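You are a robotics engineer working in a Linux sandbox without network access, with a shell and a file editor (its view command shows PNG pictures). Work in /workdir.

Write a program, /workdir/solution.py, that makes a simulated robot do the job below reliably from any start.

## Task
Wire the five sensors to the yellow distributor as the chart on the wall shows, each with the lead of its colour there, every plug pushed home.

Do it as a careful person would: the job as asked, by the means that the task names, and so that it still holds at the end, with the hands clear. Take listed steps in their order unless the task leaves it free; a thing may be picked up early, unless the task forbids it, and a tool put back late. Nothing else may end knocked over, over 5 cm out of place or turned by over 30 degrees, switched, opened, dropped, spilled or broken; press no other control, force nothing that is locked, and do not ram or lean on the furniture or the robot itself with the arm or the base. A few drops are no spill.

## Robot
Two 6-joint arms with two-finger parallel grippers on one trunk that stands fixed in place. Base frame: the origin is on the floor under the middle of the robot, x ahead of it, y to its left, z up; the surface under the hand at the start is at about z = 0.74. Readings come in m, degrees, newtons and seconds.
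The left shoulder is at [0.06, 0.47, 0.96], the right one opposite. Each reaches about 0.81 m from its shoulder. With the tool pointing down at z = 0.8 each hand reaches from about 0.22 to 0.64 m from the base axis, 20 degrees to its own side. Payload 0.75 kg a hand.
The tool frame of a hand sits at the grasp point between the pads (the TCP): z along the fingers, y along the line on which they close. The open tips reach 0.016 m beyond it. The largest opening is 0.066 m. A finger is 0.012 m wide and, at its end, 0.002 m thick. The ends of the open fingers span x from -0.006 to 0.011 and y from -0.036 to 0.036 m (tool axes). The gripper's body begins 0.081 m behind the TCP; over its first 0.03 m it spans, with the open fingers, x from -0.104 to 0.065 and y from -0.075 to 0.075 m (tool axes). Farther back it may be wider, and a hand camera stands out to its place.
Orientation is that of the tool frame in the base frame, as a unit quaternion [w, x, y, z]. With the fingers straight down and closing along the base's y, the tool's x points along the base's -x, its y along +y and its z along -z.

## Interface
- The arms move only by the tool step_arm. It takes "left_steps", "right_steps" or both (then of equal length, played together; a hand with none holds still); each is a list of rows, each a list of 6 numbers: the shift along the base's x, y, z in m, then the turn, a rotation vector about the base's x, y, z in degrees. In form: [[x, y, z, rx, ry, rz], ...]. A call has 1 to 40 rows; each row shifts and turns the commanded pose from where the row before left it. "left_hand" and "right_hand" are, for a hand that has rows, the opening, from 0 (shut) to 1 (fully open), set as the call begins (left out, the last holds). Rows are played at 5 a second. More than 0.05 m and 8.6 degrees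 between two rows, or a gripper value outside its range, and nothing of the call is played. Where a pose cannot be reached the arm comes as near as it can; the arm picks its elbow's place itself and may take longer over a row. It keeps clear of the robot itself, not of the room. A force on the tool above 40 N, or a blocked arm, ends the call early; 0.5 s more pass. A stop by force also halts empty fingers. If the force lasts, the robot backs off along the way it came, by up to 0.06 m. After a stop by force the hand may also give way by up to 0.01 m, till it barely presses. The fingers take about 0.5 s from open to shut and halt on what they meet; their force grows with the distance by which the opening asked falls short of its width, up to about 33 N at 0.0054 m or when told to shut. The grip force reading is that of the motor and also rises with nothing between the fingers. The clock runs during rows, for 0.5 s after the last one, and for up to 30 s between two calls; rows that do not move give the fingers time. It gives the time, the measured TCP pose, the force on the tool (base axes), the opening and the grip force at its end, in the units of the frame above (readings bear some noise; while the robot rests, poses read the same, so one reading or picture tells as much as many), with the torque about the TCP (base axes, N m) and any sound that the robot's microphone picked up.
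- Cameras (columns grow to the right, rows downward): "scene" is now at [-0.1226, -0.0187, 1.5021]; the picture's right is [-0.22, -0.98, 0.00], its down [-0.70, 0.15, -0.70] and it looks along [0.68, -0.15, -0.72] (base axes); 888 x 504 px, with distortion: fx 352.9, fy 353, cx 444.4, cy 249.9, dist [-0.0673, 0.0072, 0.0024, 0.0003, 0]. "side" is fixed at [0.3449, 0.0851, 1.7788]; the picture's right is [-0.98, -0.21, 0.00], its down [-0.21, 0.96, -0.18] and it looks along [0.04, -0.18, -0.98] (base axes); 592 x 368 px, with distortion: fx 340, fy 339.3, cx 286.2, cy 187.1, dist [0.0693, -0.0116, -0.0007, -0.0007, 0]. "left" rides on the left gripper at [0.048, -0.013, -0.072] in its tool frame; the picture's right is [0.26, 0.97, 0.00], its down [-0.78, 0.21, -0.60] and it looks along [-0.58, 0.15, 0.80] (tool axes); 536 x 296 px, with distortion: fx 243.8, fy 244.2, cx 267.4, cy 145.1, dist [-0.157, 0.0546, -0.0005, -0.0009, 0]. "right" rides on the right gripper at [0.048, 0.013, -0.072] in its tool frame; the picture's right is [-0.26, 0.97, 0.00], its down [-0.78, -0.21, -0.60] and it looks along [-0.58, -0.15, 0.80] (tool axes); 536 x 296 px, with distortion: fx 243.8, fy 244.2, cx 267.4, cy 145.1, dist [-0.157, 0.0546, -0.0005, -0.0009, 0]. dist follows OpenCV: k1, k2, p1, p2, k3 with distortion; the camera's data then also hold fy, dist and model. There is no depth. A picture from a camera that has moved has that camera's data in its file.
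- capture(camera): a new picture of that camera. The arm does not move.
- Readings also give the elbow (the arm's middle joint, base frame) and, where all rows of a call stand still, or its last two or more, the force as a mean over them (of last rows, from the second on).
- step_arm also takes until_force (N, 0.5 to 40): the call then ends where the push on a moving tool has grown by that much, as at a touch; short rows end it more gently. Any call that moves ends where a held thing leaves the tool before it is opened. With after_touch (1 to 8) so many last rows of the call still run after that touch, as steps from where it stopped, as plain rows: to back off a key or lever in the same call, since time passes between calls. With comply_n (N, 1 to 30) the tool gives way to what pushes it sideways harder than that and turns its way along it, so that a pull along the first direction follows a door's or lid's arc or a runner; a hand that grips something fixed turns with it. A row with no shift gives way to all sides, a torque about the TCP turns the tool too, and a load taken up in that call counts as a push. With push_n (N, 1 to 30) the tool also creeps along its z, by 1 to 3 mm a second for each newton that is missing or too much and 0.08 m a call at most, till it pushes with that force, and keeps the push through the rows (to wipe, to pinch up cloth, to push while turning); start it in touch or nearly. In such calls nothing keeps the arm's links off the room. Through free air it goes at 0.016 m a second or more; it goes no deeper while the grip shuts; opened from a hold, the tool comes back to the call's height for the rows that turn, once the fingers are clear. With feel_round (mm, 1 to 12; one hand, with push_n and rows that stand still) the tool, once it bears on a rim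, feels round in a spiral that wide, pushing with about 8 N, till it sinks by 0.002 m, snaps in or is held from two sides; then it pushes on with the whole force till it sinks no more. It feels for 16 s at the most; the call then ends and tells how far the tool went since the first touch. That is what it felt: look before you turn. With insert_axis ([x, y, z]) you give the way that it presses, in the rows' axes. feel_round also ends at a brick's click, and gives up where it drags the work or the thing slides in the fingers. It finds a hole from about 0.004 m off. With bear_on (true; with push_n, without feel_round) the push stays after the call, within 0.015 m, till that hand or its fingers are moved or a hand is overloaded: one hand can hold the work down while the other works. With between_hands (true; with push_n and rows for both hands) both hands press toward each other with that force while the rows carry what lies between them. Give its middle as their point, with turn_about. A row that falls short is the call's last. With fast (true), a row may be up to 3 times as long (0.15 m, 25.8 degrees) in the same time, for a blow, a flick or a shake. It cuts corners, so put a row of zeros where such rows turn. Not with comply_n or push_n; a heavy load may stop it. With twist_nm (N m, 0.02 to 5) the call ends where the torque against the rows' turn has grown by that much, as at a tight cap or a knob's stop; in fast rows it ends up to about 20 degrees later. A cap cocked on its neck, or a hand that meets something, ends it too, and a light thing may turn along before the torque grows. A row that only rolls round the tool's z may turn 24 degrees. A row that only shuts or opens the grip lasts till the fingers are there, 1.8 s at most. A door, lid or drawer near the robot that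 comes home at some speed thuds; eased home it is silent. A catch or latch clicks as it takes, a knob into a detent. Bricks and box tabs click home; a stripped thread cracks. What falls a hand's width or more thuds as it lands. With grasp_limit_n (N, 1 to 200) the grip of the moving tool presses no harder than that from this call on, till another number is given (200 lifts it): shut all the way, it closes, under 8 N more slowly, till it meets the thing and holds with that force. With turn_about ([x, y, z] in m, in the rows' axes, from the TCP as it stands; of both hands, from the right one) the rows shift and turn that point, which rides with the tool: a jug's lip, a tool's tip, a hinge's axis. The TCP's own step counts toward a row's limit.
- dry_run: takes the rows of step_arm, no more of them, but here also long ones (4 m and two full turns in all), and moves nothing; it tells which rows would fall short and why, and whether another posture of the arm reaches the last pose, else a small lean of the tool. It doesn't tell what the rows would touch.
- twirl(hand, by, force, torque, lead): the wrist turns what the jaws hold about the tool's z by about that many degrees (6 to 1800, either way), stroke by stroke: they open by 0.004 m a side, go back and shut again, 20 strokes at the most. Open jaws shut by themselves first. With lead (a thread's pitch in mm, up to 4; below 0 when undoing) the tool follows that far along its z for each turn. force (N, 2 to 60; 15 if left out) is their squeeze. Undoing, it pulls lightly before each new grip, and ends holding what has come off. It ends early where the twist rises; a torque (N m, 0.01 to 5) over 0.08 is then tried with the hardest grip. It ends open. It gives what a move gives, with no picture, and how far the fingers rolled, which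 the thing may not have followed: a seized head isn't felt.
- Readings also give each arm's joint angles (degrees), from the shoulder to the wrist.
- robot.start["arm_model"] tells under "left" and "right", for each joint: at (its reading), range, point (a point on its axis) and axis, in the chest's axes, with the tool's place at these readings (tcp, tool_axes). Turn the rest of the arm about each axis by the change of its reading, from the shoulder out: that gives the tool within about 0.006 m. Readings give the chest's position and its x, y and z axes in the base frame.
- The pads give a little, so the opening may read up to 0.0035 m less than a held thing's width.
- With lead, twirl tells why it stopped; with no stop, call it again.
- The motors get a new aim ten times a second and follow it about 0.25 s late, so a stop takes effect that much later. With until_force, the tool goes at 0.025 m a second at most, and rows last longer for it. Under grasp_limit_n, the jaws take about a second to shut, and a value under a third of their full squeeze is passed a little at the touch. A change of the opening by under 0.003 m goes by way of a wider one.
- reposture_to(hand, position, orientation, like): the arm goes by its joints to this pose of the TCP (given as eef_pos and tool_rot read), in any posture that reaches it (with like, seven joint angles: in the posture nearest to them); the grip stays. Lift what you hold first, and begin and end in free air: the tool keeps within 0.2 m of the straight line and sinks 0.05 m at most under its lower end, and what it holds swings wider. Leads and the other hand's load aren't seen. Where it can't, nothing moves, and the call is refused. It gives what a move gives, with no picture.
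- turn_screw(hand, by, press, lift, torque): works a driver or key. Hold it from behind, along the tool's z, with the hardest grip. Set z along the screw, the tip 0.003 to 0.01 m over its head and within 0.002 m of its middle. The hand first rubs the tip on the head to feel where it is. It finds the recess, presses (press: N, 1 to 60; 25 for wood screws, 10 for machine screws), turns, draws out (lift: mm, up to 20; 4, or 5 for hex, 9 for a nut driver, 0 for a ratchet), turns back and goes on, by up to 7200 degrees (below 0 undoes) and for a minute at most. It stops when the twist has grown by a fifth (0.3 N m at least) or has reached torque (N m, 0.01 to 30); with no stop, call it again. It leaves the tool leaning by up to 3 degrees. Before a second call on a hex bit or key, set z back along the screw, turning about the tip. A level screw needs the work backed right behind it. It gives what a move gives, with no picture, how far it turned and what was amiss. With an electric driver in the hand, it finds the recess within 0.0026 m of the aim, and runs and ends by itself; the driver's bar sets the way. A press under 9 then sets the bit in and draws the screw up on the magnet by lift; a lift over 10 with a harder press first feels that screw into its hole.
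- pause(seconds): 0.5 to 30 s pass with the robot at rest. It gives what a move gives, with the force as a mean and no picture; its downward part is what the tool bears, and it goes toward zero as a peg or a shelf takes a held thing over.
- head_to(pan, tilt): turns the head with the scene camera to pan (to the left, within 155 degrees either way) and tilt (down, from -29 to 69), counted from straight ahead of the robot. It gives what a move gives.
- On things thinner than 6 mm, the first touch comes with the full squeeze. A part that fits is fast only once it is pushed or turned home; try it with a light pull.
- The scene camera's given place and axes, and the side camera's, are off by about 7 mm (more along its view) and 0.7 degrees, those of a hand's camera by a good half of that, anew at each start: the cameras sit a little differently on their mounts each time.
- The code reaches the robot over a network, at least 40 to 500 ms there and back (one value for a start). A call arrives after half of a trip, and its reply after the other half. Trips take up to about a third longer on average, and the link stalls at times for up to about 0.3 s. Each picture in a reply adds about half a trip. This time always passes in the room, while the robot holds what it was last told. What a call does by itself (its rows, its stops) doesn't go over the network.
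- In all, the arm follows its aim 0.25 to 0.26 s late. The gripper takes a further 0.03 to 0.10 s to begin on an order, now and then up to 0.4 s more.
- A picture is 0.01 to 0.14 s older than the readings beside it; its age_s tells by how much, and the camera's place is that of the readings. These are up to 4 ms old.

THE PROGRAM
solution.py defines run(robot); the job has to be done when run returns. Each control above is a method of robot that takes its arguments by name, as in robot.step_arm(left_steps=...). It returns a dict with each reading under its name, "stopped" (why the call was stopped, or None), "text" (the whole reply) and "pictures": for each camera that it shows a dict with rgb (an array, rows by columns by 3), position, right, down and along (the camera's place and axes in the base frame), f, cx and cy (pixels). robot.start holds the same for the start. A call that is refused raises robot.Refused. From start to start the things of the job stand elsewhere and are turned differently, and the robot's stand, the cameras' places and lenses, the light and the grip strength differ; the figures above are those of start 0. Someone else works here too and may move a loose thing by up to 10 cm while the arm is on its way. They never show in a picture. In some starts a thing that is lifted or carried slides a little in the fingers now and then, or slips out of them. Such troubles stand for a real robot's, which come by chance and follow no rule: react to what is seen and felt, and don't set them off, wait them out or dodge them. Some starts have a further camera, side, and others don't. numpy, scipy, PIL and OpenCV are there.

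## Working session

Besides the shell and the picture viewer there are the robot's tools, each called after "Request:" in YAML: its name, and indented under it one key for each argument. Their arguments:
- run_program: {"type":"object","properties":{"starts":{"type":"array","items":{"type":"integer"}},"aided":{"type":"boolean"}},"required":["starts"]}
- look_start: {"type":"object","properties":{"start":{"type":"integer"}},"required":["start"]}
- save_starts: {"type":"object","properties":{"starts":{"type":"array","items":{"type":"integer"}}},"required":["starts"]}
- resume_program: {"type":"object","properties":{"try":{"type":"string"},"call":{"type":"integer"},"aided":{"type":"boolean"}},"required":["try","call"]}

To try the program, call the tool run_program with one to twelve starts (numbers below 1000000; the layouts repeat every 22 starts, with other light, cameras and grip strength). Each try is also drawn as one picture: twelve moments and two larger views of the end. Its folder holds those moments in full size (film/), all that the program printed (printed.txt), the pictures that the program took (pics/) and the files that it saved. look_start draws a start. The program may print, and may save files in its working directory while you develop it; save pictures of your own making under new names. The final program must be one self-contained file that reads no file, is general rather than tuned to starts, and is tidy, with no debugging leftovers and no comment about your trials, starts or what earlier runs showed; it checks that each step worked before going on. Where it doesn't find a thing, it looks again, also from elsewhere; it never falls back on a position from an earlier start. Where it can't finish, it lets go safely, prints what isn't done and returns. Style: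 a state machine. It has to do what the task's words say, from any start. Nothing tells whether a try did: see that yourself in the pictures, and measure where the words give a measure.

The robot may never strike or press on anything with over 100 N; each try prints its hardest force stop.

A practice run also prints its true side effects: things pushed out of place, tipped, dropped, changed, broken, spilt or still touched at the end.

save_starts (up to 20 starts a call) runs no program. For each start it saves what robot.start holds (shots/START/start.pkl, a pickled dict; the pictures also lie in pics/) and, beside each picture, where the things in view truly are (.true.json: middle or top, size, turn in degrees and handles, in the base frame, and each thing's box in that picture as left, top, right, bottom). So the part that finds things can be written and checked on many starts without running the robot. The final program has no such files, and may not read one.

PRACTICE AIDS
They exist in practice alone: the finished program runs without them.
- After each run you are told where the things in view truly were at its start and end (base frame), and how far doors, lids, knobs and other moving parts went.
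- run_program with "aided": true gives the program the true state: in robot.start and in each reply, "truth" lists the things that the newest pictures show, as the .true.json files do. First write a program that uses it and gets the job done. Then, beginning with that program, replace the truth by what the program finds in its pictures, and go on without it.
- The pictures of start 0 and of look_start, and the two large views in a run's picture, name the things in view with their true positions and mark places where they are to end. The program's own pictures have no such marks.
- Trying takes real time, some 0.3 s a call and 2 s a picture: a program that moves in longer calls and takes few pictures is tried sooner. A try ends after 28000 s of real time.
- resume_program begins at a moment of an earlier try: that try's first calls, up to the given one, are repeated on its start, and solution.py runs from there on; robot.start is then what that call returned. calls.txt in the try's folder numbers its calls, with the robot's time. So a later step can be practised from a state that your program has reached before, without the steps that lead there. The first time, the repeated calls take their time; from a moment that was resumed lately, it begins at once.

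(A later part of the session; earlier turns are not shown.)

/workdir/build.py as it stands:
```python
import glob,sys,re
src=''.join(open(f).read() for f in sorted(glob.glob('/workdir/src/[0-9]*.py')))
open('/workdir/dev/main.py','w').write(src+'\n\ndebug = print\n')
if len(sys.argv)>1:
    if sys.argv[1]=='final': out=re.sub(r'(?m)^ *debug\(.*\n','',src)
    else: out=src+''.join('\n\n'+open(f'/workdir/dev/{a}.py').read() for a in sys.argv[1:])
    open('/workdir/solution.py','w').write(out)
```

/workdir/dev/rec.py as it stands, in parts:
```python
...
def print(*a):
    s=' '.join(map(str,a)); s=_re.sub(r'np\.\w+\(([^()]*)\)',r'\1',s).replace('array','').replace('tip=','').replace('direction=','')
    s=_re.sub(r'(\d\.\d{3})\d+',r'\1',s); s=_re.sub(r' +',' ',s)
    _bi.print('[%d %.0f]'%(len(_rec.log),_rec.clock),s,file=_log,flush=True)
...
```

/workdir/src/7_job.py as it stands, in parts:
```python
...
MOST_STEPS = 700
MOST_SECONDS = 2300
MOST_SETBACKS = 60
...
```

View /workdir/tmp/v.png

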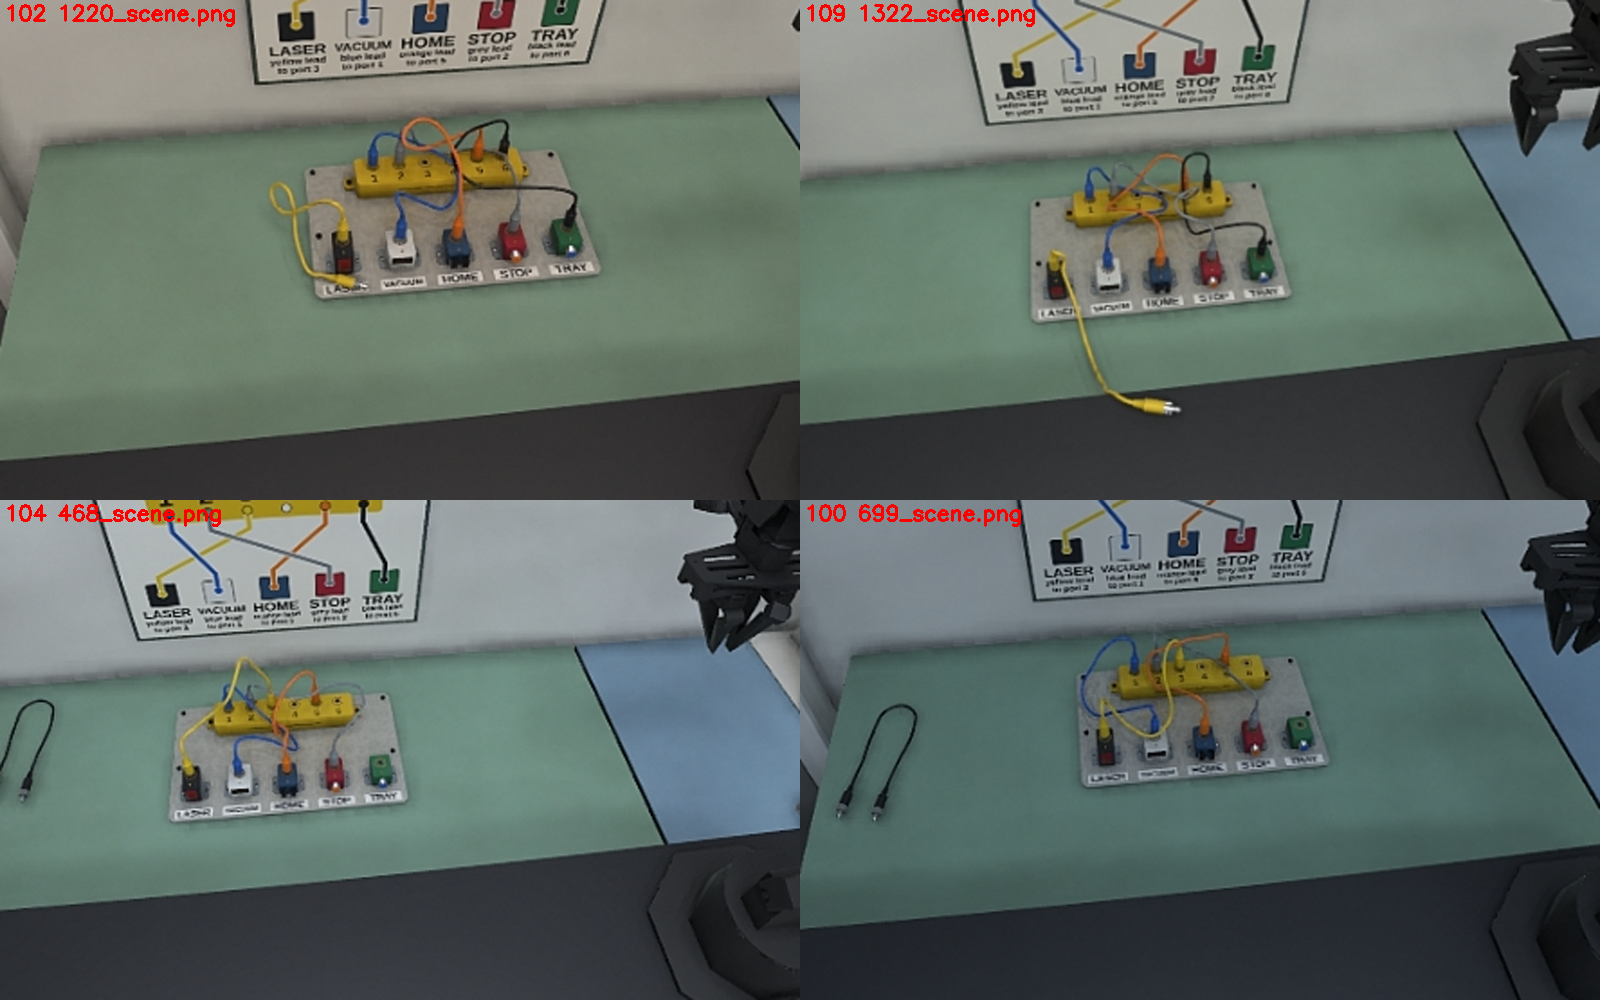

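```bash
cd /workdir; sed -i 's/^MOST_SECONDS = 2300/MOST_SECONDS = 4000/' src/7_job.py; python build.py final; diff solution.py runs/031_start100/solution.py; python -B -c "import solution; print(solution.MOST_SECONDS)"; python - <<'E'
import cv2,glob,numpy as np
ims=[]
for s in (100,101,103,104,105,106,107,108):
    im=cv2.imread(f'runs/031_start{s}/film.png'); h,w=im.shape[:2]
    im=cv2.resize(im[int(h*.58):],(800,270),interpolation=cv2.INTER_AREA); cv2.putText(im,str(s),(4,40),0,.8,(0,0,255),2); ims.append(im)
cv2.imwrite('tmp/v.png',np.vstack([np.hstack(ims[k:k+2]) for k in range(0,8,2)]))
E
```

```text
1744c1744
< MOST_SECONDS = 4000
---
> MOST_SECONDS = 2300
4000
```

View /workdir/tmp/v.png

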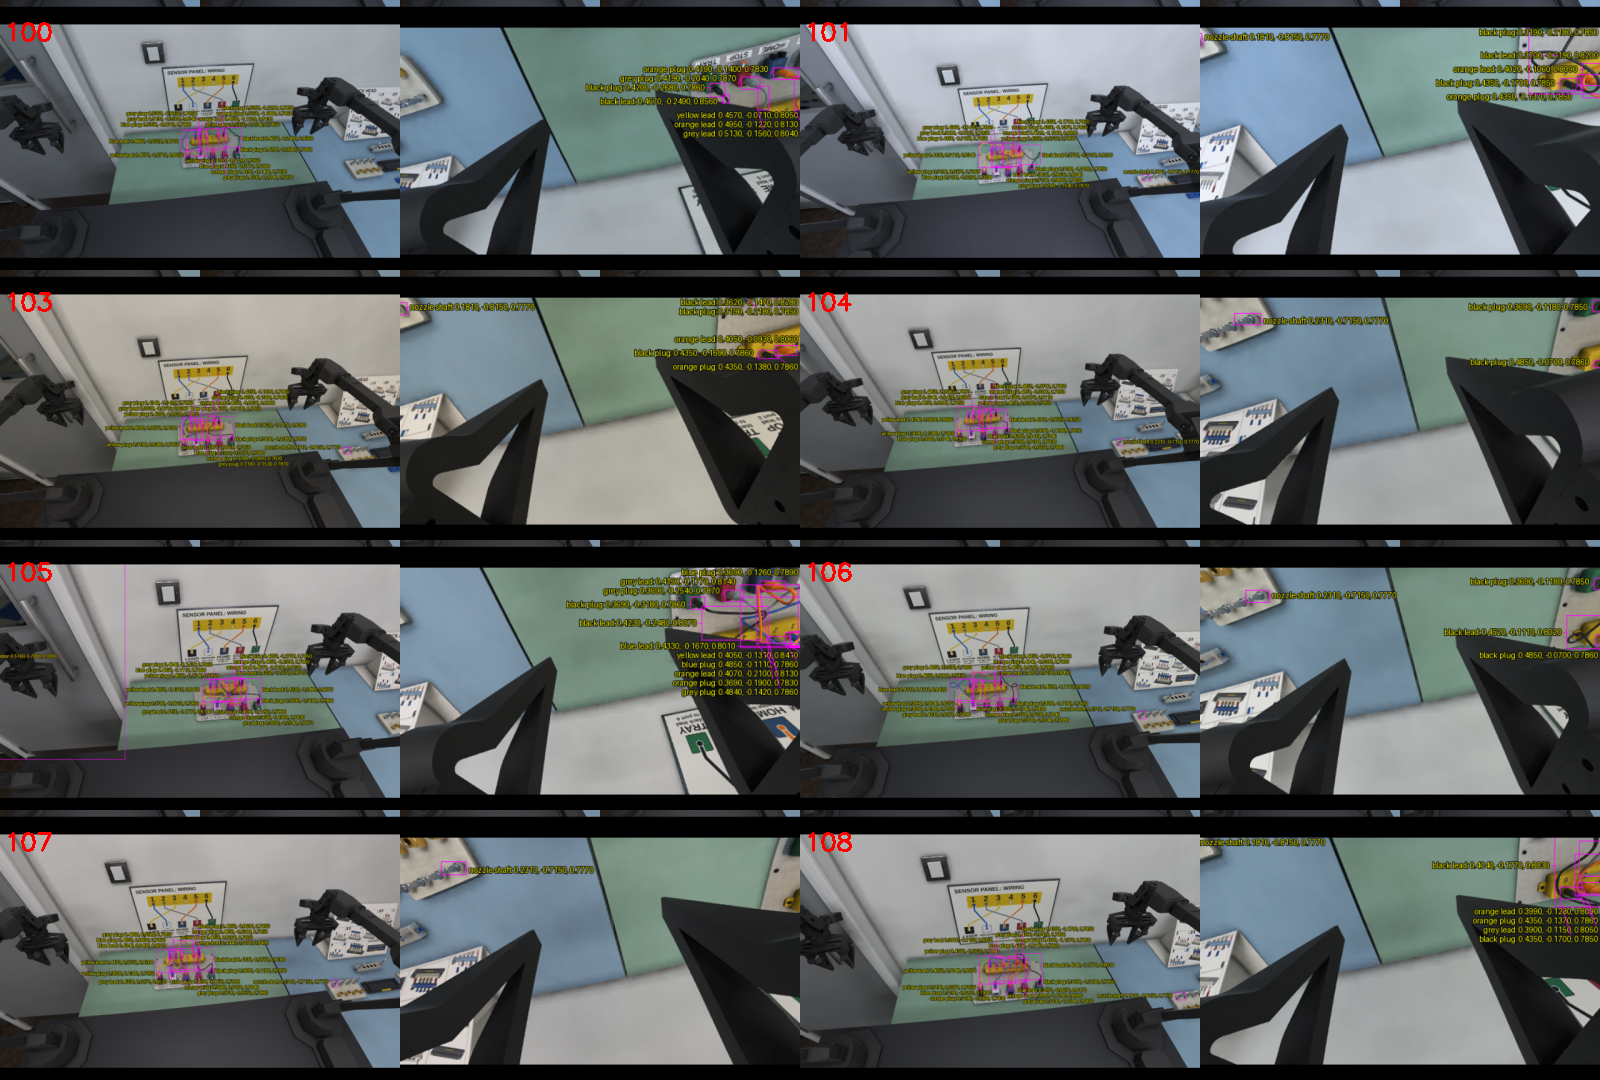

